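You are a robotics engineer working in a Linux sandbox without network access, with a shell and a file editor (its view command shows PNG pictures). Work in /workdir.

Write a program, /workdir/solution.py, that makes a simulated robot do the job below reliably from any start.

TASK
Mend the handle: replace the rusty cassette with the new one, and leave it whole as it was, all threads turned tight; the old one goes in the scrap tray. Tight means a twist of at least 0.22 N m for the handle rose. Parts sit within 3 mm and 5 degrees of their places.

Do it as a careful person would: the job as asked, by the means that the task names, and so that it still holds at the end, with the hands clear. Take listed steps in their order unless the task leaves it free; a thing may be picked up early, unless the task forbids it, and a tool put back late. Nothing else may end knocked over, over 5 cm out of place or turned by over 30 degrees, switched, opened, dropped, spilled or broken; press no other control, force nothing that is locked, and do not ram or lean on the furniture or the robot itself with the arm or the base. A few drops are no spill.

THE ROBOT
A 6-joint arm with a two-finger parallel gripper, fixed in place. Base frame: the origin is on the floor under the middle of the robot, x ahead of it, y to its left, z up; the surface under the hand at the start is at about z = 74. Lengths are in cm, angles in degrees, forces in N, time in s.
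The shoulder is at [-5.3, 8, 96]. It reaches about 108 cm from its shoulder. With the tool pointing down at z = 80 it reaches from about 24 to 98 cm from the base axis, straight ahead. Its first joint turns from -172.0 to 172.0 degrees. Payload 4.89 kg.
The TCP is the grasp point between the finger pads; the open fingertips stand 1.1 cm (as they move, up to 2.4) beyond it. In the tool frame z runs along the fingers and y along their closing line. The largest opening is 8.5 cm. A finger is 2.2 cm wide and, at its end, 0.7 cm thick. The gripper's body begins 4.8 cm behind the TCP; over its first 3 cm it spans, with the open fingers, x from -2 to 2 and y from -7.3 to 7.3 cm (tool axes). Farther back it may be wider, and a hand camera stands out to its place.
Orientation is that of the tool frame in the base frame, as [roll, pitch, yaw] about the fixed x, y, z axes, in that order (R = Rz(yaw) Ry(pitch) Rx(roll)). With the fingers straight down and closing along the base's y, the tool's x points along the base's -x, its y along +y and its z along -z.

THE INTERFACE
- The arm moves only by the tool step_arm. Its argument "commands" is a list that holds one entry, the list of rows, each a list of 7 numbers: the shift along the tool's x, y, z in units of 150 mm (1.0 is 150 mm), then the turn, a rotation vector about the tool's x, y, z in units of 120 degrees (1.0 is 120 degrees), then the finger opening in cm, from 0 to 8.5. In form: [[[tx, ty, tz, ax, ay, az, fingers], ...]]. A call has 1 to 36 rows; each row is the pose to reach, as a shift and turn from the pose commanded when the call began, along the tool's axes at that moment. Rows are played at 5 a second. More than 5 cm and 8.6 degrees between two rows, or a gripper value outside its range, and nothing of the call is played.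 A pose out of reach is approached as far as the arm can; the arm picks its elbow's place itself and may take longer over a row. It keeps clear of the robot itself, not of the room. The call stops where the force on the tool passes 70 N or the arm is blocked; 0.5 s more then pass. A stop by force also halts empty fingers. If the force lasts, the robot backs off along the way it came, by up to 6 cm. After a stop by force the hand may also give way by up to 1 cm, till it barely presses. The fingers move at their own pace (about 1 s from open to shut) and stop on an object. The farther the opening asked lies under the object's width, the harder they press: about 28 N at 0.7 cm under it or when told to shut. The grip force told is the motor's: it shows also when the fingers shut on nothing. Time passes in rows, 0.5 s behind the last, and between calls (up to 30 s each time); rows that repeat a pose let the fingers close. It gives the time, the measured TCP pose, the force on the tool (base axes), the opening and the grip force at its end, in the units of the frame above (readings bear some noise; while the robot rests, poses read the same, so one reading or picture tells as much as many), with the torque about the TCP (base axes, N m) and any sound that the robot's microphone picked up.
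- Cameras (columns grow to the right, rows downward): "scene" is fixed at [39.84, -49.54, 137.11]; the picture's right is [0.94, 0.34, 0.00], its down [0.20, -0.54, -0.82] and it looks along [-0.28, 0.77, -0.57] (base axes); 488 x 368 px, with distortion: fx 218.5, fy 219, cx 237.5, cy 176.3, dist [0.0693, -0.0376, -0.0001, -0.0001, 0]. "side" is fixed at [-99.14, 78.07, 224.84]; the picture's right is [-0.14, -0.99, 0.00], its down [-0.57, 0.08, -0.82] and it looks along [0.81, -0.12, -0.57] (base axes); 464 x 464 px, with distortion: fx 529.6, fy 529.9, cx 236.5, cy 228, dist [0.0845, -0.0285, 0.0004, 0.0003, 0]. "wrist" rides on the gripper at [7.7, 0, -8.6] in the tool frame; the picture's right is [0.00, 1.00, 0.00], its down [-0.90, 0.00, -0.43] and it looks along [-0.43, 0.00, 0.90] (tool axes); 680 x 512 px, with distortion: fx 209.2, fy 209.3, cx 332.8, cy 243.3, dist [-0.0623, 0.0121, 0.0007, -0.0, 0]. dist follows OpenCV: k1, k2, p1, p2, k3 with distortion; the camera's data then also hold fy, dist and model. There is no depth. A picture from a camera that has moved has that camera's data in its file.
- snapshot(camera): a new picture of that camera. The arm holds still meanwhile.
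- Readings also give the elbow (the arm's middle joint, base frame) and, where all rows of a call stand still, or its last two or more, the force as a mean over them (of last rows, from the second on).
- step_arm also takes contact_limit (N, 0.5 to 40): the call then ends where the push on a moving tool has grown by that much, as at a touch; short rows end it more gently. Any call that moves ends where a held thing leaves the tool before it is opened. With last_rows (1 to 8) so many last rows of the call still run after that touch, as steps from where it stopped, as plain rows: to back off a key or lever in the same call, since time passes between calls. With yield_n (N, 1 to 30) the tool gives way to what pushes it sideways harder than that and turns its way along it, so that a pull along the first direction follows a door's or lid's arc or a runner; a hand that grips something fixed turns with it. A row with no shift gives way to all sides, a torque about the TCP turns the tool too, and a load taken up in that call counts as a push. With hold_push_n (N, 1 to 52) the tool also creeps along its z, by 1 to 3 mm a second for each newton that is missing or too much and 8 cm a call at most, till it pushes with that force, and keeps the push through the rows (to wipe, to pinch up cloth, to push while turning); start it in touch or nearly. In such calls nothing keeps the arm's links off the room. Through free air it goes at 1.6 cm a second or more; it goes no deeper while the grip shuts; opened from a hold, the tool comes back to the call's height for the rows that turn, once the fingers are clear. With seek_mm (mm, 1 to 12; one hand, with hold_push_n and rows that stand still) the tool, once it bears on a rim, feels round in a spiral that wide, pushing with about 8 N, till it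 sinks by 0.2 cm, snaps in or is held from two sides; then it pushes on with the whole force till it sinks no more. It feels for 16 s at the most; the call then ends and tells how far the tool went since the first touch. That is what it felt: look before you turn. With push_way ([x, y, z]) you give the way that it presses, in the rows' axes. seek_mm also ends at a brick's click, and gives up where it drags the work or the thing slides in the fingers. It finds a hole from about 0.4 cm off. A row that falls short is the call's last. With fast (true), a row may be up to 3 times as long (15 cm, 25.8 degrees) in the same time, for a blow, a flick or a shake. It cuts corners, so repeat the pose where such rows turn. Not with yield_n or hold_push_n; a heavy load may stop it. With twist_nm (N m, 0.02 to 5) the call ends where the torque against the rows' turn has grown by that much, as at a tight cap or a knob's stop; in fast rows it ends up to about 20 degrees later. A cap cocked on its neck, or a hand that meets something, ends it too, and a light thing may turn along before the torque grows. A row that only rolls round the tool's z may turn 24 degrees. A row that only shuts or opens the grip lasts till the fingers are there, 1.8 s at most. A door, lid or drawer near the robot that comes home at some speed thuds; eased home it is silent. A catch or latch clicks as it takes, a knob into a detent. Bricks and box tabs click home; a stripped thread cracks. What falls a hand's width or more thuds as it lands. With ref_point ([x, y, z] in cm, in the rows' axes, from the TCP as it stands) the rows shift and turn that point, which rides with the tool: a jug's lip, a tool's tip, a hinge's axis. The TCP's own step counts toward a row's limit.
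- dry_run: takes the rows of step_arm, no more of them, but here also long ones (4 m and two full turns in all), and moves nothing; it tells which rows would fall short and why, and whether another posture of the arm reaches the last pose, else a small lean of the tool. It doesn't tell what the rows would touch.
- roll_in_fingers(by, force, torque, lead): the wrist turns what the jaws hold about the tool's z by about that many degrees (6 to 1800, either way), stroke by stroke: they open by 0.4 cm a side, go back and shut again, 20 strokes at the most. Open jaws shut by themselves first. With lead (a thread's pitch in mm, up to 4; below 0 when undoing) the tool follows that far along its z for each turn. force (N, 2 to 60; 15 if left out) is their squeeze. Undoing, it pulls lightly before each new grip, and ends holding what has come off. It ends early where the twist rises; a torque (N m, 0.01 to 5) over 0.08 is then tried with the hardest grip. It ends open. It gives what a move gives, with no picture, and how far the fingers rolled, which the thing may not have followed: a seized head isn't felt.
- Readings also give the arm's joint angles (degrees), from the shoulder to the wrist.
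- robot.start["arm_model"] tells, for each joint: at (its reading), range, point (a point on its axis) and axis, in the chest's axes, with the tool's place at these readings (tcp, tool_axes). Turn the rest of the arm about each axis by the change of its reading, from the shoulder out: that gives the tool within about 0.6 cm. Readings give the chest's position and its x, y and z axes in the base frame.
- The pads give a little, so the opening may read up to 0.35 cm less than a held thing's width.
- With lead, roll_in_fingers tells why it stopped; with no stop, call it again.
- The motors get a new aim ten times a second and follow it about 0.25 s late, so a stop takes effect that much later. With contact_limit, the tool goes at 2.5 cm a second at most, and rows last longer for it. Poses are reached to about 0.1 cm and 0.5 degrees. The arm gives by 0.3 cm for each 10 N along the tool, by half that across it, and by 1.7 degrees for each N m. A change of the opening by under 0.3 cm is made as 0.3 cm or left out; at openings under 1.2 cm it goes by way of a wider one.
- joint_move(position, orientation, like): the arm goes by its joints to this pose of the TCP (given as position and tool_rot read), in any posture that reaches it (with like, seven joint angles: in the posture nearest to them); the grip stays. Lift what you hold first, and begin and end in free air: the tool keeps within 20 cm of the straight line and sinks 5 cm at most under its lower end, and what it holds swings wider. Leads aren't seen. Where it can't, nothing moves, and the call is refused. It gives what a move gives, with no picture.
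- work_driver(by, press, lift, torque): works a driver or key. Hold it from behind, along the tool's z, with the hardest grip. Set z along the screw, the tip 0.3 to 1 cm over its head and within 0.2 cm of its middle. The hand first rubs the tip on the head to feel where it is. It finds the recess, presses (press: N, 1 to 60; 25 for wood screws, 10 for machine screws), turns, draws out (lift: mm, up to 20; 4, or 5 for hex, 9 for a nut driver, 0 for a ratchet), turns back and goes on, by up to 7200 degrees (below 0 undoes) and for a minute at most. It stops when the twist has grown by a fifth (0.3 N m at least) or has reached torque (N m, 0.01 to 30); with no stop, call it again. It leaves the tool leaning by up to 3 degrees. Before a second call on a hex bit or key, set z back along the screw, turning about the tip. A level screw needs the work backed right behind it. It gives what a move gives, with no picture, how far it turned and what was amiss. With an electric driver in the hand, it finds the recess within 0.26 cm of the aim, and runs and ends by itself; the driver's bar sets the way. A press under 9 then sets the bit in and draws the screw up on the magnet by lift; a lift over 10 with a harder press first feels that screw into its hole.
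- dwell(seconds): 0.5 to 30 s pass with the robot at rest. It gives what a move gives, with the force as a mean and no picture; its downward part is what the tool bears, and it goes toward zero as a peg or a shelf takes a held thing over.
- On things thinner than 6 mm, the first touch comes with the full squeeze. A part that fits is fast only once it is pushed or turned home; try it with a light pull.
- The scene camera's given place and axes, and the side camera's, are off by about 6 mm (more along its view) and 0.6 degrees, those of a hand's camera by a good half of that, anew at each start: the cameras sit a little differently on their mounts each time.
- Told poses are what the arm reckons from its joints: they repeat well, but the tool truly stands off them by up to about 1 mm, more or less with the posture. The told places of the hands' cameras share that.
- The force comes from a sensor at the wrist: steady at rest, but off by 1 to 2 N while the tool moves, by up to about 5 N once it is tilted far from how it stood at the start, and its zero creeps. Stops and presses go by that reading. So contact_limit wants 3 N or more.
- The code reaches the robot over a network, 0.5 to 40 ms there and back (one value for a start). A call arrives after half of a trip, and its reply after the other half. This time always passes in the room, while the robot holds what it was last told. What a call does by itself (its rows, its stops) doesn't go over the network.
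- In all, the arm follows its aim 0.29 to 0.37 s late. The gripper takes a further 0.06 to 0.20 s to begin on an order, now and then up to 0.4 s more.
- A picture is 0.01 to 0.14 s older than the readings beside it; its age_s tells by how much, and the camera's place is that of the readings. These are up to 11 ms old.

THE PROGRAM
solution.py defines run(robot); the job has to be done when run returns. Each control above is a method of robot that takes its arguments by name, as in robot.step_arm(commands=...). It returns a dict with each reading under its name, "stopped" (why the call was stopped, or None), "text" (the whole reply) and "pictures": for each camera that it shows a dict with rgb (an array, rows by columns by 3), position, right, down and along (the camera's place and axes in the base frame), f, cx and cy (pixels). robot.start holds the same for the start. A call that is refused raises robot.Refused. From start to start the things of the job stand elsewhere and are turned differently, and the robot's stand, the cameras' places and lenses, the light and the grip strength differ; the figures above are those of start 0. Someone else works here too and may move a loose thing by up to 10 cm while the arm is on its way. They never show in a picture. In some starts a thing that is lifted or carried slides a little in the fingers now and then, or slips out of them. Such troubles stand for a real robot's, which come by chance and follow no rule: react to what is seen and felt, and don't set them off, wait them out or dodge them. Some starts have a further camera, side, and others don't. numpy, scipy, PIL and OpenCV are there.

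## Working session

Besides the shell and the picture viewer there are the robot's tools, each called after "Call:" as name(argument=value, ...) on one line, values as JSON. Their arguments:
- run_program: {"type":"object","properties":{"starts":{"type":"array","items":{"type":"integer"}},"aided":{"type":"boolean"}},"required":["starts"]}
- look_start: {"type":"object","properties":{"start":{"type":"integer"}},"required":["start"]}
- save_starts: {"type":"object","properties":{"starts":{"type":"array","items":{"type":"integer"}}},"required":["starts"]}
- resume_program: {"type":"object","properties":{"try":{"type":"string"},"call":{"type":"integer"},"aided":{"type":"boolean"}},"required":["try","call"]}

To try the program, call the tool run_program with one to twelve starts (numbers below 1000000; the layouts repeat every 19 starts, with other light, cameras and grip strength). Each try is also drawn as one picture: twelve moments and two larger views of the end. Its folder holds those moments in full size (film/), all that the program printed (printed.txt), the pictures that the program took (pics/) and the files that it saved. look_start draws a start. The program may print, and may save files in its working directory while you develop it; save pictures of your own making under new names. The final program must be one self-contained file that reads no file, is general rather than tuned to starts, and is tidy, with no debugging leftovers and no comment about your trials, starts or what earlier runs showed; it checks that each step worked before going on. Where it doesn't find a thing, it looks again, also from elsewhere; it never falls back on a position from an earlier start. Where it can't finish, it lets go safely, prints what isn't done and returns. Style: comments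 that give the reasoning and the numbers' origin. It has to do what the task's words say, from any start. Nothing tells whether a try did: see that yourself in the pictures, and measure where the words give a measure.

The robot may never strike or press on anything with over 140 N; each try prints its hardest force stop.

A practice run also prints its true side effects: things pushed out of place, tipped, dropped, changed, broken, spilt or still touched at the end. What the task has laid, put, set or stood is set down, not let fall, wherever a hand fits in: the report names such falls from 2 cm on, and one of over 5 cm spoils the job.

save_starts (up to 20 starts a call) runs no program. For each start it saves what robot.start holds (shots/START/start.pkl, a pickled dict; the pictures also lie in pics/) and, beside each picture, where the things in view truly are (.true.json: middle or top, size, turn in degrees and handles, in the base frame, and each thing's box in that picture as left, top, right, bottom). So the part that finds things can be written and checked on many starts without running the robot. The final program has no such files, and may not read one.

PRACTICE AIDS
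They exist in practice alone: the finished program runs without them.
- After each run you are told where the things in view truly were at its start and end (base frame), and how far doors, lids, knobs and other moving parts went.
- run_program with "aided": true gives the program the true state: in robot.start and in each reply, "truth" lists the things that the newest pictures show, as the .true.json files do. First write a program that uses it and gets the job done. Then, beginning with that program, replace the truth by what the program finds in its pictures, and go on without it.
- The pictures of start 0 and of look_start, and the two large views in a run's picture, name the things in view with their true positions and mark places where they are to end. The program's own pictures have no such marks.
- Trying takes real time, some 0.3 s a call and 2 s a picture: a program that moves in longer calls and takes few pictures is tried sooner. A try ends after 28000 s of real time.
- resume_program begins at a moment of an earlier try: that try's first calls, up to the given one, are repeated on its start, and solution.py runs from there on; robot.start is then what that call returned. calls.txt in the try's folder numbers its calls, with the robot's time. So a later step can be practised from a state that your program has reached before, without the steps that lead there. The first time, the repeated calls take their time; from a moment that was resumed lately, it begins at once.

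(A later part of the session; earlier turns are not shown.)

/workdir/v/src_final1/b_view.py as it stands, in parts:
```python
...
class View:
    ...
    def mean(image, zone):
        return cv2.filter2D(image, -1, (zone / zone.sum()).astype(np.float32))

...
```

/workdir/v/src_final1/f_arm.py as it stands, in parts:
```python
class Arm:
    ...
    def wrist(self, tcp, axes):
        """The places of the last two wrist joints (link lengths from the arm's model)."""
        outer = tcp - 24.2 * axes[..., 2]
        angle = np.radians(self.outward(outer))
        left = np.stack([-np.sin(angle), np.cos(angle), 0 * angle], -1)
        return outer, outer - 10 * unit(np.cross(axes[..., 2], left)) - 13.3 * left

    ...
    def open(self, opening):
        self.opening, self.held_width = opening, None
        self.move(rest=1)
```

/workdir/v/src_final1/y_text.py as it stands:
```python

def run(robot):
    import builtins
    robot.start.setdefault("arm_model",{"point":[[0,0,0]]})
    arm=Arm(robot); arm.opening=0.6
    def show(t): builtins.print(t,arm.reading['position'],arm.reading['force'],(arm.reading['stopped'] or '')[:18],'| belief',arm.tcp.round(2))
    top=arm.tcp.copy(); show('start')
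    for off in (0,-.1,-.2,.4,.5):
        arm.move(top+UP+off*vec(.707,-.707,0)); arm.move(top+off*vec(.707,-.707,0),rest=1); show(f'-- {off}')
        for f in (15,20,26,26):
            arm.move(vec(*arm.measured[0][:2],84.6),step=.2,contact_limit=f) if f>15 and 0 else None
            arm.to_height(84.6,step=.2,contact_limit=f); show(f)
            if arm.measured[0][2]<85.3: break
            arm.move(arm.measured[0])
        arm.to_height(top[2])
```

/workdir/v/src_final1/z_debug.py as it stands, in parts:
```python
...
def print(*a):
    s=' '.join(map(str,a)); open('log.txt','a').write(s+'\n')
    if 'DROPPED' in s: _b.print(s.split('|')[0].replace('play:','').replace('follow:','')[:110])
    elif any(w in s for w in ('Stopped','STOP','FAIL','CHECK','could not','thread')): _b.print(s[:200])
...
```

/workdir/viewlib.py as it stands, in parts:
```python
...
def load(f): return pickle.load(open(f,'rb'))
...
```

```bash
cd /workdir && cat src/h_job.py
```

```text
HOPELESS = 6.0      # the cost of a grasp from which a part cannot be turned upright


class Mender(Surveyor):
    """Takes the handle apart and builds it up again."""

    def __init__(self, robot):
        super().__init__(robot)
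        # grip: where the TCP stands when the fingertips are 1 mm over the part's foot (the lever is
        # held at its elbow). spare: how much higher it may be held. seat and top: heights of its origin
        # and of its upper face when mounted. park: its place on the door meanwhile.
        self.lever = Part("lever", LEVER, 1.9, (-4.8, 0, -0.05), 0.8, seat=5.85, park=(11.5, -3.1))
        self.rose = Part("rose", ROSE, 5.2, (0, 0, 1.45), 0.6, seat=0.9, top=1.7, park=(6.2, 0))
        self.bush = Part("bush", BUSH, 1.8, (0, 0, 2.18), 0.3, seat=1.8, top=1.45, park=(-3.6, -3.6))
        self.rusty = Part("rusty cassette", RUSTY, 3.8, (0, 0, 1.97), 0.3, seat=0.8, top=1.2)
        self.cassette = Part("new cassette", CASSETTE, 3.8, (0, 0, 1.97), 0.3, seat=0.8, top=1.2)
        self.held = None            # the held part, with its centre and axes in the tool's axes
        self.strokes_due = 4        # the rose's thread is 3.2 turns long, and a stroke is 240 degrees

    # ---- choosing poses

    def choose(self, part, tcps, axes, costs, width, back=0.0):
        """The cheapest of these tool poses that is in reach and leaves the hand clear, or None."""
        arm, bench = self.arm, self.bench
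        headings = arm.angles(tcps, axes)[:, 0]
        costs = costs + np.abs(wrap(headings - bench.front)) / 360 + 0.05 * RANDOM.random(len(tcps))
        for missed in part.missed:      # a grasp within 25 degrees of one that failed
            costs += 1.5 * ((axes * missed).sum((1, 2)) > 2.81)
        fine = arm.reaches(tcps + UP, axes) & (np.abs(headings - arm.outward(arm.wrist(tcps, axes)[0])) < 160)
        tight, roomy = bench.ground(part, 0.15), bench.ground(part, 0.7)
        spread = hand_points(width + part.play)
        points = np.concatenate([hand_points(width), spread, spread - back * UP])
        best = None
        for k in np.flatnonzero(fine)[np.argsort(costs[fine])]:
            if best is not None and costs[k] > costs[best]:
                break
            hand = np.concatenate([placed(points, tcps[k], axes[k]), arm.housings(tcps[k], axes[k])])
            if gap(hand, tight) > 0:
                costs[k] += 0.6 * (gap(hand, roomy) < 0)
                if best is None or costs[k] < costs[best]:
                    best = k
        return best

    def true_grasp(self, part):
        """The best grasp along the part's own axis, which leaves it ready for the spindle, or None.

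        It is given as the arguments of `take`.
        """
        spins = (0, 180) if part is self.lever else range(0, 360, 10)
        spin, higher = (grid.ravel() for grid in np.meshgrid(spins, np.linspace(0, part.spare, 4)))
        lean = part.axes
        if part is self.lever and tilt(lean) < 25 and abs(lean[2, 0]) < 0.06:
            lean = rot("z", bearing(lean[:, 0]))        # the pads themselves bring a hanging neck plumb
        axes = lean @ rot("z", spin[:, None]) @ DOWN
        tcps = part.centre + (part.grip + higher[:, None] * UP) @ lean.T
        costs = 1.5 * higher / part.spare + 2 * np.abs(axes[:, 2, 1]) + (part is self.lever) * spin / 90
        k = self.choose(part, tcps, axes, costs, part.width, 2.0) if tilt(lean) < 42 else None
        return None if k is None else (part, tcps[k], axes[k], part.width, lean)

    def makeshift_grasps(self, part):
        """Grasps across a part that lies badly: TCPs, axes, costs and the width between the pads."""
        if part is self.lever:      # anywhere on the bar
            grid = np.meshgrid(np.arange(-2.5, 5, 1.0), (0, 180), range(-40, 41, 20), range(-20, 21, 10))
            along, spin, pitch, roll = (values.ravel() for values in grid)
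            bar = part.axes[:, 0]
            level = rot("yz", (-np.degrees(np.arcsin(bar[2])), bearing(bar)))
            axes = level @ rot("z", spin[:, None]) @ DOWN @ rot("yx", np.stack([pitch, roll], -1))
            tcps = part.centre + along[:, None] * bar - (fingertip(1.9) - 0.8) * axes[:, :, 2]
            fine = axes[:, 2, 2] < -0.7
            return tcps[fine], axes[fine], (np.abs(along) / 5 + np.abs(pitch) / 20 + np.abs(roll) / 20)[fine], 1.9
        # The pads close on a point just under the rim's upper edge, `depth` from their end and `aside`
        # from their middle. The bush offers its sleeve or its flange, whichever is up.
        normal = part.axes[:, 2]
        width, level = part.width, (part.shape.hull[:, 2].max() - 0.15) * normal[2]
        if part is self.bush and normal[2] < 0.7:
            width, level = 3.7, -0.5
        headings = np.arange(0, 360, 10.0) if abs(normal[2]) > 0.98 else bearing(normal) + vec(0, 180)
        grid = np.meshgrid(headings, [*range(-50, 61, 10), 66], (-0.8, -0.4, 0, 0.4, 0.8), (0.3, 0.5, 0.8, 1.2))
        heading, pitch, aside, depth = (values.ravel() for values in grid)
        axes = rot("z", heading[:, None]) @ DOWN @ rot("y", pitch[:, None])
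        tcps = (part.centre + level * normal - aside[:, None] * axes[:, :, 0]
                - (fingertip(width) - depth)[:, None] * axes[:, :, 2])
        # The pitch at which the hand would hold the part upright, and how far that is beyond its range.
        across, _, along = (normal @ axes).T
        upright = np.degrees(np.arctan2(across, -along))
        beyond = np.abs(upright - np.clip(upright, -50, 70))
        costs = np.where(beyond < 67, beyond / 30 + np.abs(pitch) / 200, HOPELESS + np.abs(pitch) / 10)
        if width < 2:       # the pads' corners must stay off the bush's flange
            costs += 20 * (level + depth * along - aside * across - 1.1 * np.abs(across) < -0.35)
        return tcps, axes, costs + np.abs(aside) / 2 + (1.2 - depth), width

    # ---- taking and laying

    def take(self, part, tcp, axes, width, part_axes):
        arm = self.arm
        back = tcp - 2.0 * axes[:, 2]
        self.travel(back, axes, opening=width + part.play)
        arm.open(width + part.play)
        if part is self.cassette and tilt(part_axes) < 45 and not self.on_spindle(part, part.centre, part.axes):
            self.square_yaw(part, self.look())
            part_axes = part.axes
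        part.missed.append(axes)
        if arm.move(back, step=0.5, contact_limit=5) or arm.move(tcp, step=0.4, contact_limit=5):
            if np.linalg.norm(arm.measured[0] - tcp) > 0.2:
                raise Dropped
        tcp = arm.measured[0]
        if not arm.grip(width):
            raise Dropped
        centre = axes.T @ (part.centre - tcp) * (1, 0, 1)       # the pads have centred it
        self.held, part.state, part.missed = (part, centre, axes.T @ part_axes), "held", []
        self.load = placed(part.shape.hull, *self.held[1:])

    def let_go(self):
        """Open a little, so that the fingers push nothing aside, and draw back."""
        arm = self.arm
        width, height = arm.held_width or arm.reading["gripper_width"], arm.measured[0][2]
        self.held, self.load = None, np.zeros((0, 3))
        arm.open(min(max(width, arm.opening) + 1.3, 8.5))
        arm.to_height(height + 2.5, step=1.5)

    def abandon(self):
        """Lower what may still be held till it touches something, and let go."""
        with suppress(Dropped):
            if self.arm.held_width:
                self.arm.to_height(self.bench.table, step=0.4, contact_limit=5)
        self.let_go()

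    def poses_for(self, centres, part_axes):
        """The tool poses that give the held part these poses."""
        _, centre, axes = self.held
        turned = part_axes @ axes.T
        return centres - turned @ centre, turned

    def lay(self, centres, part_axes, costs):
        """Set the held part down in the best of these poses."""
        arm, part = self.arm, self.held[0]
        tcps, axes = self.poses_for(centres, part_axes)
        k = self.choose(part, tcps, axes, costs, arm.held_width)
        if k is None:
            raise Failed(f"there is no room to put down the {part.name}")
        self.travel(tcps[k], axes[k])
        # It may have slid down in the fingers or drooped, so the last stretch is felt.
        height = tcps[k, 2]
        arm.to_height(min(arm.tcp[2], height + 2.5), step=2)
        arm.to_height(min(arm.tcp[2], height + 0.8), step=0.4, contact_limit=8)
        arm.to_height(height - 0.5, step=0.2, contact_limit=4)
        part.lies(np.broadcast_to(centres, tcps.shape)[k], part_axes[k])
        self.let_go()

    def lay_level(self, point):
        """Set the held round part down upright, at any heading."""
        part = self.held[0]
        spins = rot("z", np.arange(0, 360, 10.0)[:, None])
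        swing = wrap(self.arm.angles(*self.poses_for(point, spins))[:, 0] - bearing(-self.arm.axes[:, 0]))
        self.lay(point - part.shape.hull[:, 2].min() * UP, spins, np.abs(swing) / 720)

    def park_lever(self):
        """The bar lies across the door, and the neck hangs over its edge.

        A neck that sticks out sideways swings down when let go, which rolls the bar 1.5 cm its way.
        """
        bench = self.bench
        roll = np.arange(-180, 180, 5.0)
        part_axes = rot("xz", np.stack([roll, np.full_like(roll, bench.front)], -1))
        centres = bench.at(*self.lever.park, 0.95) + 1.5 * part_axes[:, :, 2] * (1, 1, 0)
        self.lay(centres, part_axes, np.abs(roll) / 30)
        self.lever.centre, self.lever.axes = bench.at(*self.lever.park, 0.95), rot("z", bench.front)

    def free_spot(self):
        """The roomiest place on the bare table that leaves the arm reach to lean the hand."""
        bench = self.bench
        ground = bench.ground()
        free = bench.bare & (ground(bench.cells) < bench.table + 0.1)
        free = cv2.morphologyEx(free.astype(np.uint8), cv2.MORPH_CLOSE, np.ones((3, 3)))
        room = bench.COARSE * cv2.distanceTransform(np.pad(free, 1), cv2.DIST_L2, 3)[1:-1, 1:-1]
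        reach = np.linalg.norm((bench.cells - self.arm.base)[..., :2], axis=-1)
        merit = (np.minimum(room, 11) - np.maximum(reach - 75, 0) - np.maximum(45 - reach, 0)
                 - 0.1 * np.linalg.norm(bench.cells - bench.at(4, 0, 0), axis=-1))
        return bench.cells[np.unravel_index(merit.argmax(), merit.shape)]

    def drag(self, part):
        """Press the fingertips on a part that no grasp fits, and slide it 3 cm along the freest way."""
        arm, ground = self.arm, self.bench.ground(part, 0.5)
        hull, ways = placed(part.shape.hull, part.centre, part.axes), circle(3, 0, 24)
        swept = hull + np.linspace(0.3, 1.5, 5)[:, None, None, None] * ways[:, None]
        way = ways[np.abs(ground(swept) - hull[:, 2].min()).sum((0, 2)).argmin()]
        axes = rot("z", np.arange(0, 360, 10.0)[:, None]) @ DOWN
        tcp = vec(*part.centre[:2], hull[:, 2].max() + fingertip(0))
        k = self.choose(part, np.tile(tcp, (len(axes), 1)), axes, np.zeros(len(axes)), 0.0)
        if k is None:
            raise Failed(f"the {part.name} lies where the hand cannot take it")
        self.travel(tcp, axes[k], opening=1.3)
        arm.open(1.3)
        arm.to_height(tcp[2] - 1.0, step=0.2, contact_limit=5)
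        arm.move(arm.tcp + way, step=0.3, hold_push_n=7)
        arm.resync()
        arm.to_height(arm.tcp[2] + 2.5, step=1.5)
        part.centre, part.state = part.centre + way, "lost"
        self.search(self.bench.tray)        # it may have been dragged along

    def set_right(self, part):
        """Pick up a part anyhow and lay it down better.

        A disc on its back is taken with the hand leaning one way and let go leaning the other way,
        past its tipping point. Where the hand has no room to lean, it is first moved into the open.
        """
        tcps, axes, costs, width = self.makeshift_grasps(part)
        k = self.choose(part, tcps, axes, costs, width, 2.0)
        if k is None:
            return self.drag(part)
        self.take(part, tcps[k], axes[k], width, part.axes)
        if part is self.lever:
            return self.park_lever()
        heading, pitch = (values.ravel() for values in np.meshgrid(range(0, 360, 15), range(-55, 76, 5)))
        hands = rot("z", heading[:, None]) @ DOWN @ rot("y", pitch[:, None])
        # A fingertip may reach the table first; the part then has the last millimetres to fall.
        _, centre, held_axes = self.held
        part_low, hand_low = ((hands[:, 2] @ (points - centre).T).min(1) for points in (self.load, hand_points(width)))
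        fall = np.maximum(part_low - hand_low + 0.1, 0)
        leans = tilt(hands @ held_axes) if costs[k] < HOPELESS else 180 - tilt(hands @ held_axes)
        self.lay(self.free_spot() + (fall - part_low)[:, None] * UP, hands @ held_axes, leans / 10 + fall)
        part.state = "lost"

    def fetch(self, part):
        """Get the part into the hand, upright and free of the spindle's catch or thread."""
        for _ in range(5):
            self.locate(part)
            grasp = self.true_grasp(part)
            if grasp:
                break
            self.set_right(part)
        else:
            raise Failed(f"the {part.name} could not be set upright")
        self.take(*grasp)
        if self.on_spindle(part, part.centre, part.axes):
            if part is self.rose:
                self.unscrew()
            # Slowly at first: the lever's catch lets go at about 10 N.
            if self.arm.to_height(self.arm.tcp[2] + 1.0, step=0.25, contact_limit=30):
                raise Dropped

    # ---- the spindle

    def unscrew(self):
        """Turn the held rose anticlockwise, following its 1 mm pitch, till a light pull lifts it."""
        arm = self.arm
        tcp = vec(*self.bench.origin[:2], arm.tcp[2])
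        middle = arm.outward(tcp)
        for _ in range(9):
            if self.strokes_due <= 0 and not arm.to_height(arm.tcp[2] + 0.6, step=0.15, contact_limit=7):
                return
            arm.open(6.3)
            arm.move(tcp, tool_axes(middle - 120), swing=8 if tilt(arm.axes @ DOWN) > 1 else 20)
            if not arm.grip(self.rose.width):
                raise Dropped
            tcp = tcp + 0.067 * UP
            arm.move(tcp, tool_axes(middle + 120), swing=20)
            self.strokes_due -= 1
            self.held = self.rose, self.held[1] * UP, DOWN
        raise Failed("the rose does not come off")

    def thread(self, part):
        """Lower the held part over the spindle. The chamfer guides it in from 2 mm and 6 degrees off."""
        arm, bench = self.arm, self.bench
        spins = {self.lever: [0], self.cassette: range(0, 360, 90)}.get(part, range(0, 360, 10))
        part_axes = rot("z", bench.yaw + vec(*spins)[:, None])
        seat = bench.origin + part.seat * UP
        offset = ELBOW * (part is self.lever)
        tcps, axes = self.poses_for(seat - part_axes @ offset + 0.1 * UP, part_axes)
        k = self.choose(part, tcps, axes, np.zeros(len(tcps)), part.width)
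        if k is None:
            raise Failed(f"there is no room to fit the {part.name}")
        self.travel(tcps[k], axes[k], rest=1)
        over = vec(*tcps[k, :2], arm.tcp[2])
        # If it stops on the tip, it has slid or turned in the fingers: try to either side.
        tries = [(0, 0), (-0.35, 0), (0.35, 0), (-0.7, 0), (0.7, 0)]
        if part is self.cassette:
            tries[1:] = [(0, 13), (0, -13), (0.3, 0), (-0.3, 0), (0, 26), (0, -26), (0, 39), (0, -39)]
        for aside, spin in tries:
            if aside or spin:
                arm.to_height(over[2])
                swing = rot("z", spin)
                arm.move(seat + swing @ (over + aside * axes[k, :, 0] - seat), swing @ axes[k], rest=1)
            # The arm takes 7 N to give way by 1 mm, so a part may bind on the chamfer; a second
            # push then goes on from where the chamfer has led the hand.
            for force in (15, 22):
                arm.to_height(tcps[k, 2] - 0.3, step=0.2, contact_limit=force)
                if arm.measured[0][2] < tcps[k, 2] + 1.3:
                    part.centre, part.axes = seat - part_axes[k] @ offset, part_axes[k]
                    return True
                arm.move(arm.measured[0])
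        return False

    def sits_at(self, part, top):
        """Press the mounted part home with the fingertips, and tell if its face stands this high."""
        part.state = "mounted"
        height = self.touch(self.bench.at(0, 0, top), bearing(-self.arm.axes[:, 0]), 6.0) - self.bench.origin[2]
        return abs(height - top) < 0.14     # a touch repeats to 0.2 mm; the thinnest part adds 2 mm

    def sleeve_is_there(self):
        """The bush's flange adds only 2 mm to the stack, so its sleeve is gauged between the fingers too."""
        self.arm.move(self.bench.at(0, 0, self.bush.seat + 0.1) + self.bush.grip, step=0.5, contact_limit=5)
        found = self.arm.grip(self.bush.width)
        self.let_go()
        return found

    def tighten(self):
        """Screw the rose down. Twice the twist asked for is well under what makes the pads slip."""
        arm, rose = self.arm, self.rose
        arm.open(6.3)
        tcp = self.bench.at(0, 0, rose.seat + 0.2) + rose.grip
        self.travel(tcp, tool_axes(arm.outward(tcp)))
        arm.move(tcp, step=0.5, contact_limit=5)
        for _ in range(4):      # a call ends after a minute, tight or not
            arm.reading = self.robot.roll_in_fingers(by=1620, force=20, lead=1.0, torque=0.45)
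            arm.resync()
            tight = "torque asked for" in (arm.reading["stopped"] or "")
            if tight:
                break
        arm.opening = 6.3
        arm.to_height(arm.tcp[2] + 2.5, step=1.5)
        return tight

    # ---- the steps; each tells whether it worked

    def take_off(self, part):
        self.fetch(part)
        if part is self.lever:
            self.park_lever()
        else:
            self.lay_level(self.bench.at(*part.park, 0))
        return self.confirm(part)

    def scrap(self, part):
        tray = self.bench.tray

        def in_tray():
            self.locate(part)
            self.locate(tray)
            return (np.abs((part.centre - tray.centre) @ tray.axes) < (5.5, 4, 2.5)).all()

        if part.state == "lost" and in_tray() and not self.true_grasp(part):
            return True     # it has slipped into a corner of the tray, out of the fingers' reach
        self.fetch(part)
        self.locate(tray)
        self.lay_level(tray.centre + 0.4 * UP)
        return in_tray()

    def put_on(self, part):
        arm = self.arm
        self.fetch(part)
        if not self.thread(part):       # lay it down, to take it afresh
            if part is self.lever:
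                self.park_lever()
            else:
                self.lay_level(self.free_spot())
            return False
        if part is self.lever:          # its catch takes at 22 to 29 N
            arm.heard = ""
            for force in (20, 15, 12):
                if "snap" not in arm.heard:
                    arm.to_height(arm.tcp[2] - 0.8, step=0.12, contact_limit=force)
            self.let_go()
            part.state = "mounted"
            return "snap" in arm.heard
        self.let_go()
        if part is self.rose:           # loose, it rests on the thread's start, 3 mm high
            return self.sits_at(part, part.top + 0.3) and self.tighten() and self.sits_at(part, part.top)
        return self.sits_at(part, part.top) and (part is self.cassette or self.sleeve_is_there())

    def persist(self, step, part):
        for _ in range(7):
            try:
                if step(part):
                    return
            except Dropped:
                print(f"The {part.name} is not in the hand; looking for it.")
                if self.held:
                    part.centre = self.arm.measured[0] + self.arm.axes @ self.held[1]
                self.robot.dwell(seconds=1.0)
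                self.arm.resync()
                self.abandon()
            part.state = "lost"
        raise Failed(f"the {part.name} could not be handled")

    def prepare(self):
        views = self.survey()
        bench = self.bench
        bench.parts = [self.lever, self.rose, self.bush, self.rusty, self.cassette]
        for part in bench.parts[:4]:
            part.axes, part.state = rot("z", bench.yaw), "mounted"
            part.centre = bench.at(5.0 * (part is self.lever), 0, part.seat)
        for part in (bench.tray, self.cassette):
            centre, axes, score = self.find(part, views, bench.at(8, -3, 0), 38)
            if score > LIKELY:
                part.lies(*self.settled(part, views, centre, axes))
            else:
                self.search(part)

    def withdraw(self):
        """Put down what is still held, and lift the hand clear."""
        if self.held:
            part, centre, axes = self.held
            with suppress(Dropped):
                if not self.on_spindle(part, self.arm.tcp + self.arm.axes @ centre, self.arm.axes @ axes):
                    self.travel(self.free_spot() + 8 * UP, tool_axes(self.bench.front))
            self.abandon()
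        if self.bench:
            self.travel(self.bench.at(4, -14, 18), tool_axes(self.bench.front))


def run(robot):
    job = Mender(robot)
    steps = [("take off the lever", job.take_off, job.lever),
             ("unscrew the rose", job.take_off, job.rose),
             ("take off the bush", job.take_off, job.bush),
             ("put the rusty cassette in the scrap tray", job.scrap, job.rusty),
             ("fit the new cassette", job.put_on, job.cassette),
             ("put back the bush", job.put_on, job.bush),
             ("screw the rose tight", job.put_on, job.rose),
             ("push the lever home", job.put_on, job.lever)]
    try:
        job.prepare()
        while steps:
            job.persist(*steps[0][1:])
            print("Done:", steps.pop(0)[0])
    except (Failed, Dropped, robot.Refused) as trouble:
        print(f"Stopped: {trouble}. Not done:", "; ".join(step[0] for step in steps))
    try:
        job.withdraw()
    except (Dropped, robot.Refused):
        print("The hand could not be drawn clear.")
```

```bash
cd /workdir && cat build.sh ed.py dev.py src/z_debug.py src/y_text.py src/y_drops.py t33.py t35.py; ls
```

```text
#!/bin/sh
# build.sh [extra practice files]: concatenates the modules into solution.py
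cd /workdir; cat src/[a-h]_*.py "$@" > solution.py; python -c "import solution"
def sub(p,a,b):
    p='/workdir/src/'+p; s=open(p).read(); assert s.count(a)==1,(p,s.count(a),a); open(p,'w').write(s.replace(a,b))
def between(p,a,b,new):
    p='/workdir/src/'+p; s=open(p).read(); i=s.index(a); j=s.index(b,i); open(p,'w').write(s[:i]+new+s[j:])
import glob as _g
for _f in sorted(_g.glob('/workdir/src/[a-h]_*.py')): exec(open(_f).read())
import pickle,json,glob,time,os
from viewlib import save,grid,load
np.set_printoptions(suppress=True,precision=2,linewidth=170)
def mk(d,mount=np.zeros(6)):
    if isinstance(d,str): d=load(d)
    v=View(d['pic'],(np.array(d['pos']),rot('xyz',d['rot']),d['w']),mount); v.truth={o['name']:o for o in d.get('truth',[])}; return v
def true_door(v):
    r=v.truth['handle rose']; c=np.array(r['centre'][:2])
    if abs(r['yaw']+45)<1: c=np.round(c/.70711)*.70711
    return vec(*c,78.4,r['yaw'])
def draw(v,shape,c,R,im=None,half=60,zoom=3,at=None):
    P,T,f,w,b=shape.edges; eye=(v.position-c)@R; sight=eye-P
    shown=np.maximum((sight*f).sum(-1),(sight*w).sum(-1))>=0
    px=v.project(c+(P+b[:,None]*unit(np.cross(T,sight)))@R.T)[shown]
    m=np.round(v.project(c+R@shape.hull.mean(0) if at is None else at)).astype(int)
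    im=np.pad(v.picture['rgb'],((300,300),(300,300),(0,0)))
    m=np.clip(m,-200,700)
    im=cv2.resize(np.ascontiguousarray(im[m[1]+300-half:m[1]+300+half,m[0]+300-half:m[0]+300+half]),None,fx=zoom,fy=zoom,interpolation=cv2.INTER_CUBIC)
    if im.shape[:2]!=(int(2*half*zoom),)*2: im=np.zeros((int(2*half*zoom),)*2+(3,),np.uint8)
    for q in (px-m+half+.5)*zoom-.5: cv2.circle(im,tuple(np.round(q).astype(int)),1,(0,0,255),-1)
    return im
def white_of(vs,d):
    P=d[:3]+level_grid((4,0),5.5,.5,0).reshape(-1,3)*(1.7,1,1)@rot('z',d[3]).T
    return np.median(np.concatenate([v.colours(P)[v.sees(P)] for v in vs]),0)
SH={'handle rose':ROSE,'nylon bush':BUSH,'cassette':CASSETTE,'rusty cassette':RUSTY,'door lever':LEVER}

# ---------------- practice only: logging
import pickle, time as _time, copy as _copy
np.set_printoptions(suppress=True, precision=2, linewidth=200)
NAMES={'lever':'door lever','rose':'handle rose','bush':'nylon bush','rusty cassette':'rusty cassette','new cassette':'cassette','scrap tray':'scrap tray'}
class Log:
    n=0; truth={}; save=True
def _look(self):
    r=self.robot.snapshot(camera="wrist"); Log.n+=1
    view=View(r["pictures"]["wrist"],(*self.arm.measured,self.arm.reading["gripper_width"]),self.mount); view.n=Log.n
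    view.truth={o['name']:o for o in r.get('truth') or []}; Log.truth.update(view.truth)
    if self.bench: self.bench.note(view)
    return view
Surveyor.look=_look
def L(self,p): return self.bench.axes.T@(p-self.bench.origin)
def err(self,part,c,A):
    o=Log.truth.get(NAMES[part.name])
    if not o: return ''
    c=c+A@{LEVER:vec(.75,0,-1.25),TRAY:vec(0,0,1.5)}.get(part.shape,0*UP)
    return f"err {self.bench.axes.T@(c-o['centre'])} tilt {tilt(A):.0f}/{o['tilt']}"
def dump(self,tag,part,views,**kw):
    b=self.bench
    pickle.dump(dict(views=[(v.picture,v.clear>.5) for v in views],mount=self.mount,white=self.white,door=vec(*b.origin,b.yaw),base=self.arm.base,seen=b.seen,bare=b.bare,
        parts={p.name:(p.centre,p.axes,p.state) for p in b.parts+[b.tray]},name=part.name,truth=Log.truth.get(NAMES[part.name]),**kw),open(f'd{Log.n:03d}_{tag}_{part.name.replace(" ","_")}.pkl','wb'))
def wrapm(cls,name,after):
    f=getattr(cls,name)
    def g(self,*a,**k):
        t=_time.process_time(); r=f(self,*a,**k); after(self,r,_time.process_time()-t,*a,**k); return r
    setattr(cls,name,g)
def T(self): return f"[{self.arm.reading['time']:.0f}s #{Log.n}]"
def _find(self,r,dt,part,views,centre,radius,wrong=()):
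    print(' ',T(self),'find',part.name,'r',radius,L(self,r[0]),f'tilt {tilt(r[1]):.0f} score {r[2]:.2f}',err(self,part,r[0],r[1]),f'{dt:.0f}s')
    if self.bench.tray.centre is not None and part.centre is not None or r[2]<.4: dump(self,'find',part,views,centre=centre,radius=radius,result=r)
wrapm(Surveyor,'find',_find)
def _refine(self,r,dt,part,views,*a,**k): Log.last=r,views
wrapm(Surveyor,'refine',_refine)
def _confirm(self,r,dt,part):
    if VERBOSE or not r: print(' ',T(self),'confirm',part.name,r,L(self,Log.last[0][0]),f'{Log.last[0][2]:.2f}',err(self,part,*Log.last[0][:2]))
    if not r or part.shape is LEVER: dump(self,'confirm',part,Log.last[1],result=Log.last[0])
wrapm(Surveyor,'confirm',_confirm)
def _survey(self,r,dt):
    o=Log.truth.get('handle rose'); print(' ',T(self),'door',self.bench.origin,round(self.bench.yaw,1),'mount',self.mount,o and self.bench.origin-o['centre']+[0,0,.9])
wrapm(Surveyor,'survey',_survey)
wrapm(Surveyor,'touch',lambda self,r,dt,p,*a: print(' ',T(self),f'touch {r-p[2]:+.2f}',self.arm.reading['force']))
def _yaw(self,r,dt,part,view):
    o=Log.truth.get('cassette'); o and print('   yaw err',round(wrap(bearing(part.axes[:,0])-o['yaw'],90),1)); dump(self,'yaw',part,[view],result=(part.centre,part.axes))
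wrapm(Surveyor,'square_yaw',_yaw)
def _take(self,r,dt,part,tcp,axes,*a):
    ang=self.arm.angles(tcp,axes)-[self.bench.front,0,0]
    if VERBOSE or np.abs(ang[1:]).max()>1: print(' ',T(self),'took',part.name,ang.round(),'held',self.held[1],'tcp',L(self,self.arm.measured[0]),self.arm.reading['force'],self.arm.reading['gripper_width'])
wrapm(Mender,'take',_take)
wrapm(Mender,'thread',lambda self,r,dt,part: (VERBOSE or not r) and print(' ',T(self),'thread',part.name,r,L(self,self.arm.measured[0]+self.arm.axes@self.held[1]),self.arm.reading['force']))
wrapm(Mender,'lay',lambda self,r,dt,*a: [print('   laid',p.name,f'tilt {tilt(p.axes):.0f}',L(self,p.centre)) for p in self.bench.parts if p.state=='loose' and p.shape is not LEVER and tilt(p.axes)>30])
import sys as _sys
def _init(self,*a):
    f=_sys._getframe(1); o=f.f_locals.get('self'); arm=getattr(o,'arm',o); r=arm.reading; chain=[]
    while f and f.f_code.co_name!='persist':
        if f.f_code.co_name not in ('g','<genexpr>'): chain.append(f'{f.f_code.co_name}:{f.f_lineno}')
        f=f.f_back
    print(f"   [{r['time']:.0f}s] DROPPED",' '.join(chain[:7]),'|',(r['stopped'] or '')[:100],r['force'],r['gripper_width'],r['position'])
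Dropped.__init__=_init
def _play(self,r,dt,poses,**k):
    why=self.reading['stopped'] or ''; g=self.reading; f=_sys._getframe(2); chain=[]
    while f and f.f_code.co_name not in ('persist','run'):
        if f.f_code.co_name not in ('g','<genexpr>','follow','move'): chain.append(f.f_code.co_name)
        f=f.f_back
    open('replies.txt','a').write(f"{g['time']:.1f} {'<'.join(chain)} n{len(poses)} {g['position']} w{g['gripper_width']} F{g['force']} T{g['wrist_torque']} {why[:60]} {[l for l in g['text'].splitlines() if l.startswith('heard')] or ''}\n")
    if why and ('contact_limit' not in k or 'changed by as much' not in why or k['contact_limit']==15 and np.abs(poses[-1][0]-poses[0][0])[:2].max()>.1): print(f"   [{self.reading['time']:.0f}s] STOP",why[:150],k,self.reading['force'])
wrapm(Arm,'play',_play)
VERBOSE=False
import builtins as _b
def print(*a):
    s=' '.join(map(str,a)); open('log.txt','a').write(s+'\n')
    if 'DROPPED' in s: _b.print(s.split('|')[0].replace('play:','').replace('follow:','')[:110])
    elif any(w in s for w in ('Stopped','STOP','FAIL','CHECK','could not','thread')): _b.print(s[:200])
_run=run
def run(robot):
    import types
    box={}; _i=Mender.__init__
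    def init(self,r): _i(self,r); box['job']=self
    Mender.__init__=init
    _run(robot); job=box['job']; job.look(); t=Log.truth; b=job.bench; bad=[]
    for name,want in (('door lever',b.at(5.75,0,4.6)),('handle rose',b.at(0,0,.9)),('cassette',b.at(0,0,.8)),('nylon bush',b.at(0,0,1.8))):
        o=t[name]
        if np.linalg.norm(want-o['centre'])>.33 or o['tilt']>2: bad.append((name,(o['centre']-want).round(2),o['tilt']))
    if abs(wrap(t['door lever']['yaw']-b.yaw))>3: bad.append('lever yaw')
    if np.linalg.norm(np.subtract(t['rusty cassette']['centre'],t['scrap tray']['centre']))>4: bad.append('rusty')
    print('CHECK',bad or 'ok')

_play0=Arm.play
def _p(self,poses,**k):
    print('CALL',len(poses),self.tcp.round(1),self.angles(self.tcp,self.axes).round(),'->',poses[-1][0].round(1),self.angles(*poses[-1]).round(),'first',self.angles(*poses[0]).round())
    r=_play0(self,poses,**k); print('   ',self.reading['stopped'],self.reading['joint angles'],[l for l in self.reading['text'].splitlines() if 'reach' in l or 'short' in l or 'allow' in l or 'row' in l]); return r
Arm.play=_p
_dc=door_candidates
def door_candidates(*a):
    r=_dc(*a); print('cands',np.round(r,2).tolist()); return r
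def run(robot):
    try: Mender(robot).spot_door()
    except robot.Refused as e: print(e)

# ---------------- practice only: lets parts go on purpose while they are carried
class Drops:
    p=0.5; most=2; count={}; rng=np.random.default_rng()
_travel=Surveyor.travel
def _drop_travel(self,tcp,axes,**k):
    arm=self.arm
    if self.held and arm.held_width and Drops.rng.random()<Drops.p and Drops.count.get(self.held[0].name,0)<Drops.most:
        name=self.held[0].name; Drops.count[name]=Drops.count.get(name,0)+1
        poses=arm.path(tcp,axes,.3,2.)
        share=max(Drops.rng.uniform(-.3,1),0); p,A=poses[int(share*(len(poses)-1))]
        lean=Drops.rng.normal(size=2)*(14,4)
        _travel(self,vec(*p[:2],min(arm.tcp[2],tcp[2])),A@rot('yx',lean))
        print(f"  [{arm.reading['time']:.0f}s] TEST DROP",name,self.bench.axes.T@(arm.tcp-self.bench.origin),lean)
        arm.opening=arm.held_width+.6; arm.held_width=None
        arm.move(arm.tcp+unit((tcp-arm.tcp)*(1,1,0))*1.5,step=.5)
        raise Dropped
    return _travel(self,tcp,axes,**k)
Surveyor.travel=_drop_travel
from dev import *
from PIL import Image
import sys
for run in sys.argv[1:]:
    out=[]
    for f in sorted(glob.glob(f'runs/{run}/pics/*wrist.png')):
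        im=np.array(Image.open(f).convert('RGB')).astype(float)
        g=np.median(im[440:505,300:380].reshape(-1,3),0); g2=im[440:505,300:380].mean((0,1))
        out.append(f'{g2[0]/g2[1]:.2f}/{g2[2]/g2[1]:.2f}/{g2[1]:.0f}')
    print(run,' '.join(out[:24]))
from dev import *
ims=[];R=[]
for n in sorted(map(int,os.listdir('shots'))):
    s=pickle.load(open(f'shots/{n}/start.pkl','rb')); p=s['pictures']['wrist']; im=p['rgb'].astype(np.float32)
    g=im[400:500,300:380].mean((0,1)); gg=im[400:500,300:380,1]; L=np.log(im[...,1]+20)
    R.append((n,g[0]/g[1],g[2]/g[1],g[1],im.mean(),(im.min(-1)>250).mean(),(gg-blur(gg,2)).std(),np.percentile(np.abs(cv2.Laplacian(blur(L,.6),-1)),99.5),p['f'],im.shape[1],s['position'][2],np.hypot(s['position'][0]-6,s['position'][1])))
    if n>=300:
        t=cv2.resize(p['rgb'],(136,102),interpolation=cv2.INTER_AREA).copy(); cv2.putText(t,str(n),(50,96),0,.5,(255,255,0),1); ims.append(t)
save('v/x.png',grid(ims,12)); R=np.array(R)
for c,name in enumerate('n R/G B/G G mean sat grain sharp f w z r'.split()):
    if c: o=np.argsort(R[:,c]); print(name,R[o[:3],c].round(2),R[o[:3],0],np.median(R[:,c]).round(2),R[o[-3:],c].round(2),R[o[-3:],0])
W=np.array([pickle.load(open(sorted(glob.glob(r+'/d*pkl'))[0],'rb'))['white'] for r in glob.glob('runs/0[34]*') if glob.glob(r+'/d*pkl')]); print(len(W),W.min(0),W.mean(0),W.max(0))
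bench.py
build.sh
dev.py
ed.py
lib0.py
main0.py
mock.py
pics
runs
shots
solution.py
src
start0
t1.py
t10.py
t11.py
t12.py
t13.py
t14.py
t15.py
t16.py
t17.py
t18.py
t19.py
t2.py
t20.py
t21.py
t22.py
t23.py
t24.py
t25.py
t26.py
t27.py
t28.py
t29.py
t3.py
t30.py
t31.py
t32.py
t33.py
t34.py
t35.py
t4.py
t5.py
t6.py
t7.py
t8.py
t9.py
v
viewlib.py
```

```bash
cd /workdir && cat > t36.py <<'E'
from dev import *
from PIL import Image
R=[]
for r in sorted(glob.glob('runs/0[34]*')):
    d=sorted(glob.glob(r+'/d*pkl'))
    n=r.split('start')[1]
    if not d: continue
    fs=sorted(glob.glob(r+'/pics/*wrist.png'))
    if not fs: continue
    w=pickle.load(open(d[0],'rb'))['white']
    im=np.array(Image.open(fs[0]).convert('RGB')).astype(float)
    g=im[400:500,300:380].mean((0,1))
    R.append((int(n),(g[0]+14)/(g[1]+14),(g[2]+14)/(g[1]+14),g[1],(w[0]+14)/(w[1]+14),(w[2]+14)/(w[1]+14),w[1]))
print(fs[:3])
R=np.array(R); print(len(R)); np.set_printoptions(precision=3)
print(R.mean(0),R.std(0)); print(np.corrcoef(R[:,1],R[:,4])[0,1],np.corrcoef(R[:,2],R[:,5])[0,1],np.corrcoef(R[:,3],R[:,6])[0,1])
print('resid',(R[:,4]/R[:,1]).mean(),(R[:,4]/R[:,1]).std(),(R[:,5]/R[:,2]).mean(),(R[:,5]/R[:,2]).std())
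print(R.min(0),R.max(0))
E
python t36.py; ls runs/049_start231 runs/049_start231/pics; cat viewlib.py
```

```text
['runs/042_start79/pics/000_wrist.png', 'runs/042_start79/pics/003_wrist.png', 'runs/042_start79/pics/006_wrist.png']
61
[ 47.18    1.024   0.964  37.078   1.064   1.002 203.24 ] [21.023  0.033  0.028  7.451  0.022  0.025 16.933]
0.5807007940389036 0.8542222311454531 0.4248049939703672
resid 1.0389100364120039 0.025254597939449973 1.0395929173758645 0.015662628212568204
[  0.      0.973   0.89   19.252   1.011   0.935 169.746] [ 79.      1.136   1.036  56.022   1.127   1.049 241.738]
runs/049_start231:
calls.txt
film
film.png
pics
printed.txt
solution.py

runs/049_start231/pics:
000_scene.json
000_scene.png
000_side.json
000_side.png
000_wrist.json
000_wrist.png
003_wrist.json
003_wrist.png
006_wrist.json
006_wrist.png
008_wrist.json
008_wrist.png
011_wrist.json
011_wrist.png
015_wrist.json
015_wrist.png
018_wrist.json
018_wrist.png
020_wrist.json
020_wrist.png
023_wrist.json
023_wrist.png
027_wrist.json
027_wrist.png
030_wrist.json
030_wrist.png
032_wrist.json
032_wrist.png
035_wrist.json
035_wrist.png
039_wrist.json
039_wrist.png
042_wrist.json
042_wrist.png
044_wrist.json
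044_wrist.png
047_wrist.json
047_wrist.png
051_wrist.json
051_wrist.png
054_wrist.json
054_wrist.png
056_wrist.json
056_wrist.png
059_wrist.json
059_wrist.png
063_wrist.json
063_wrist.png
066_wrist.json
066_wrist.png
068_wrist.json
068_wrist.png
071_wrist.json
071_wrist.png
import pickle, cv2, numpy as np
def load(f): return pickle.load(open(f,'rb'))
def project(pic,P):
    P=np.atleast_2d(np.asarray(P,float))-pic['position']
    z=P@pic['along']; x=P@pic['right']/z; y=P@pic['down']/z
    k1,k2,p1,p2,k3=pic['dist']; r2=x*x+y*y; d=1+k1*r2+k2*r2*r2+k3*r2**3
    xd=x*d+2*p1*x*y+p2*(r2+2*x*x); yd=y*d+p1*(r2+2*y*y)+2*p2*x*y
    return np.stack([pic['f']*xd+pic['cx'],pic['fy']*yd+pic['cy']],-1)
def ortho(pic,c,u,v,w,h,res):
    xs=(np.arange(int(w/res))-int(w/res)/2+.5)*res; ys=(np.arange(int(h/res))-int(h/res)/2+.5)*res
    X,Y=np.meshgrid(xs,ys)
    P=np.array(c)+X[...,None]*np.array(u)+Y[...,None]*np.array(v)
    q=project(pic,P.reshape(-1,3)).reshape(*X.shape,2).astype(np.float32)
    return cv2.remap(pic['rgb'],q[...,0],q[...,1],cv2.INTER_CUBIC)
def save(f,im): cv2.imwrite(f,im[...,::-1] if im.ndim==3 else im)
def grid(ims,nc):
    ims=list(ims)
    while len(ims)%nc: ims.append(np.zeros_like(ims[0]))
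    return np.vstack([np.hstack(ims[j:j+nc]) for j in range(0,len(ims),nc)])
```

```bash
cd /workdir && python t35.py 2>&1 | tail -15
```

```text
R/G [0.51 0.93 0.93] [231. 356. 254.] 1.03 [1.16 1.17 1.17] [202.   9.   7.]
B/G [0.87 0.87 0.87] [  5. 245. 372.] 0.95 [1.04 1.07 1.27] [251. 274. 231.]
G [21.12 21.4  21.92] [397. 313. 387.] 36.0 [61.06 63.03 67.23] [227. 383. 257.]
mean [81.   81.13 81.57] [269. 203.  12.] 102.37 [127.34 133.84 146.44] [322. 377. 383.]
sat [0. 0. 0.] [ 0. 10. 13.] 0.0 [0.08 0.08 0.1 ] [262. 264. 377.]
grain [0.68 0.69 0.74] [207. 227. 371.] 1.94 [6.12 7.06 8.88] [  7. 204. 310.]
sharp [0.19 0.19 0.21] [259. 247. 372.] 0.39 [0.72 0.75 0.76] [320. 224. 253.]
f [209.2 209.2 209.2] [0. 1. 2.] 209.2 [209.2 209.2 209.2] [397. 398. 399.]
w [680. 680. 680.] [0. 1. 2.] 680.0 [680. 680. 680.] [397. 398. 399.]
z [102.77 102.81 102.83] [260.   2.   8.] 108.49 [113.66 113.66 113.69] [348. 261. 273.]
r [37.95 38.62 38.97] [303. 254. 372.] 52.26 [63.05 64.24 64.64] [250. 239. 260.]
61 [182.08 169.75 167.71] [217.   203.24 203.71] [254.23 241.74 246.99]
```

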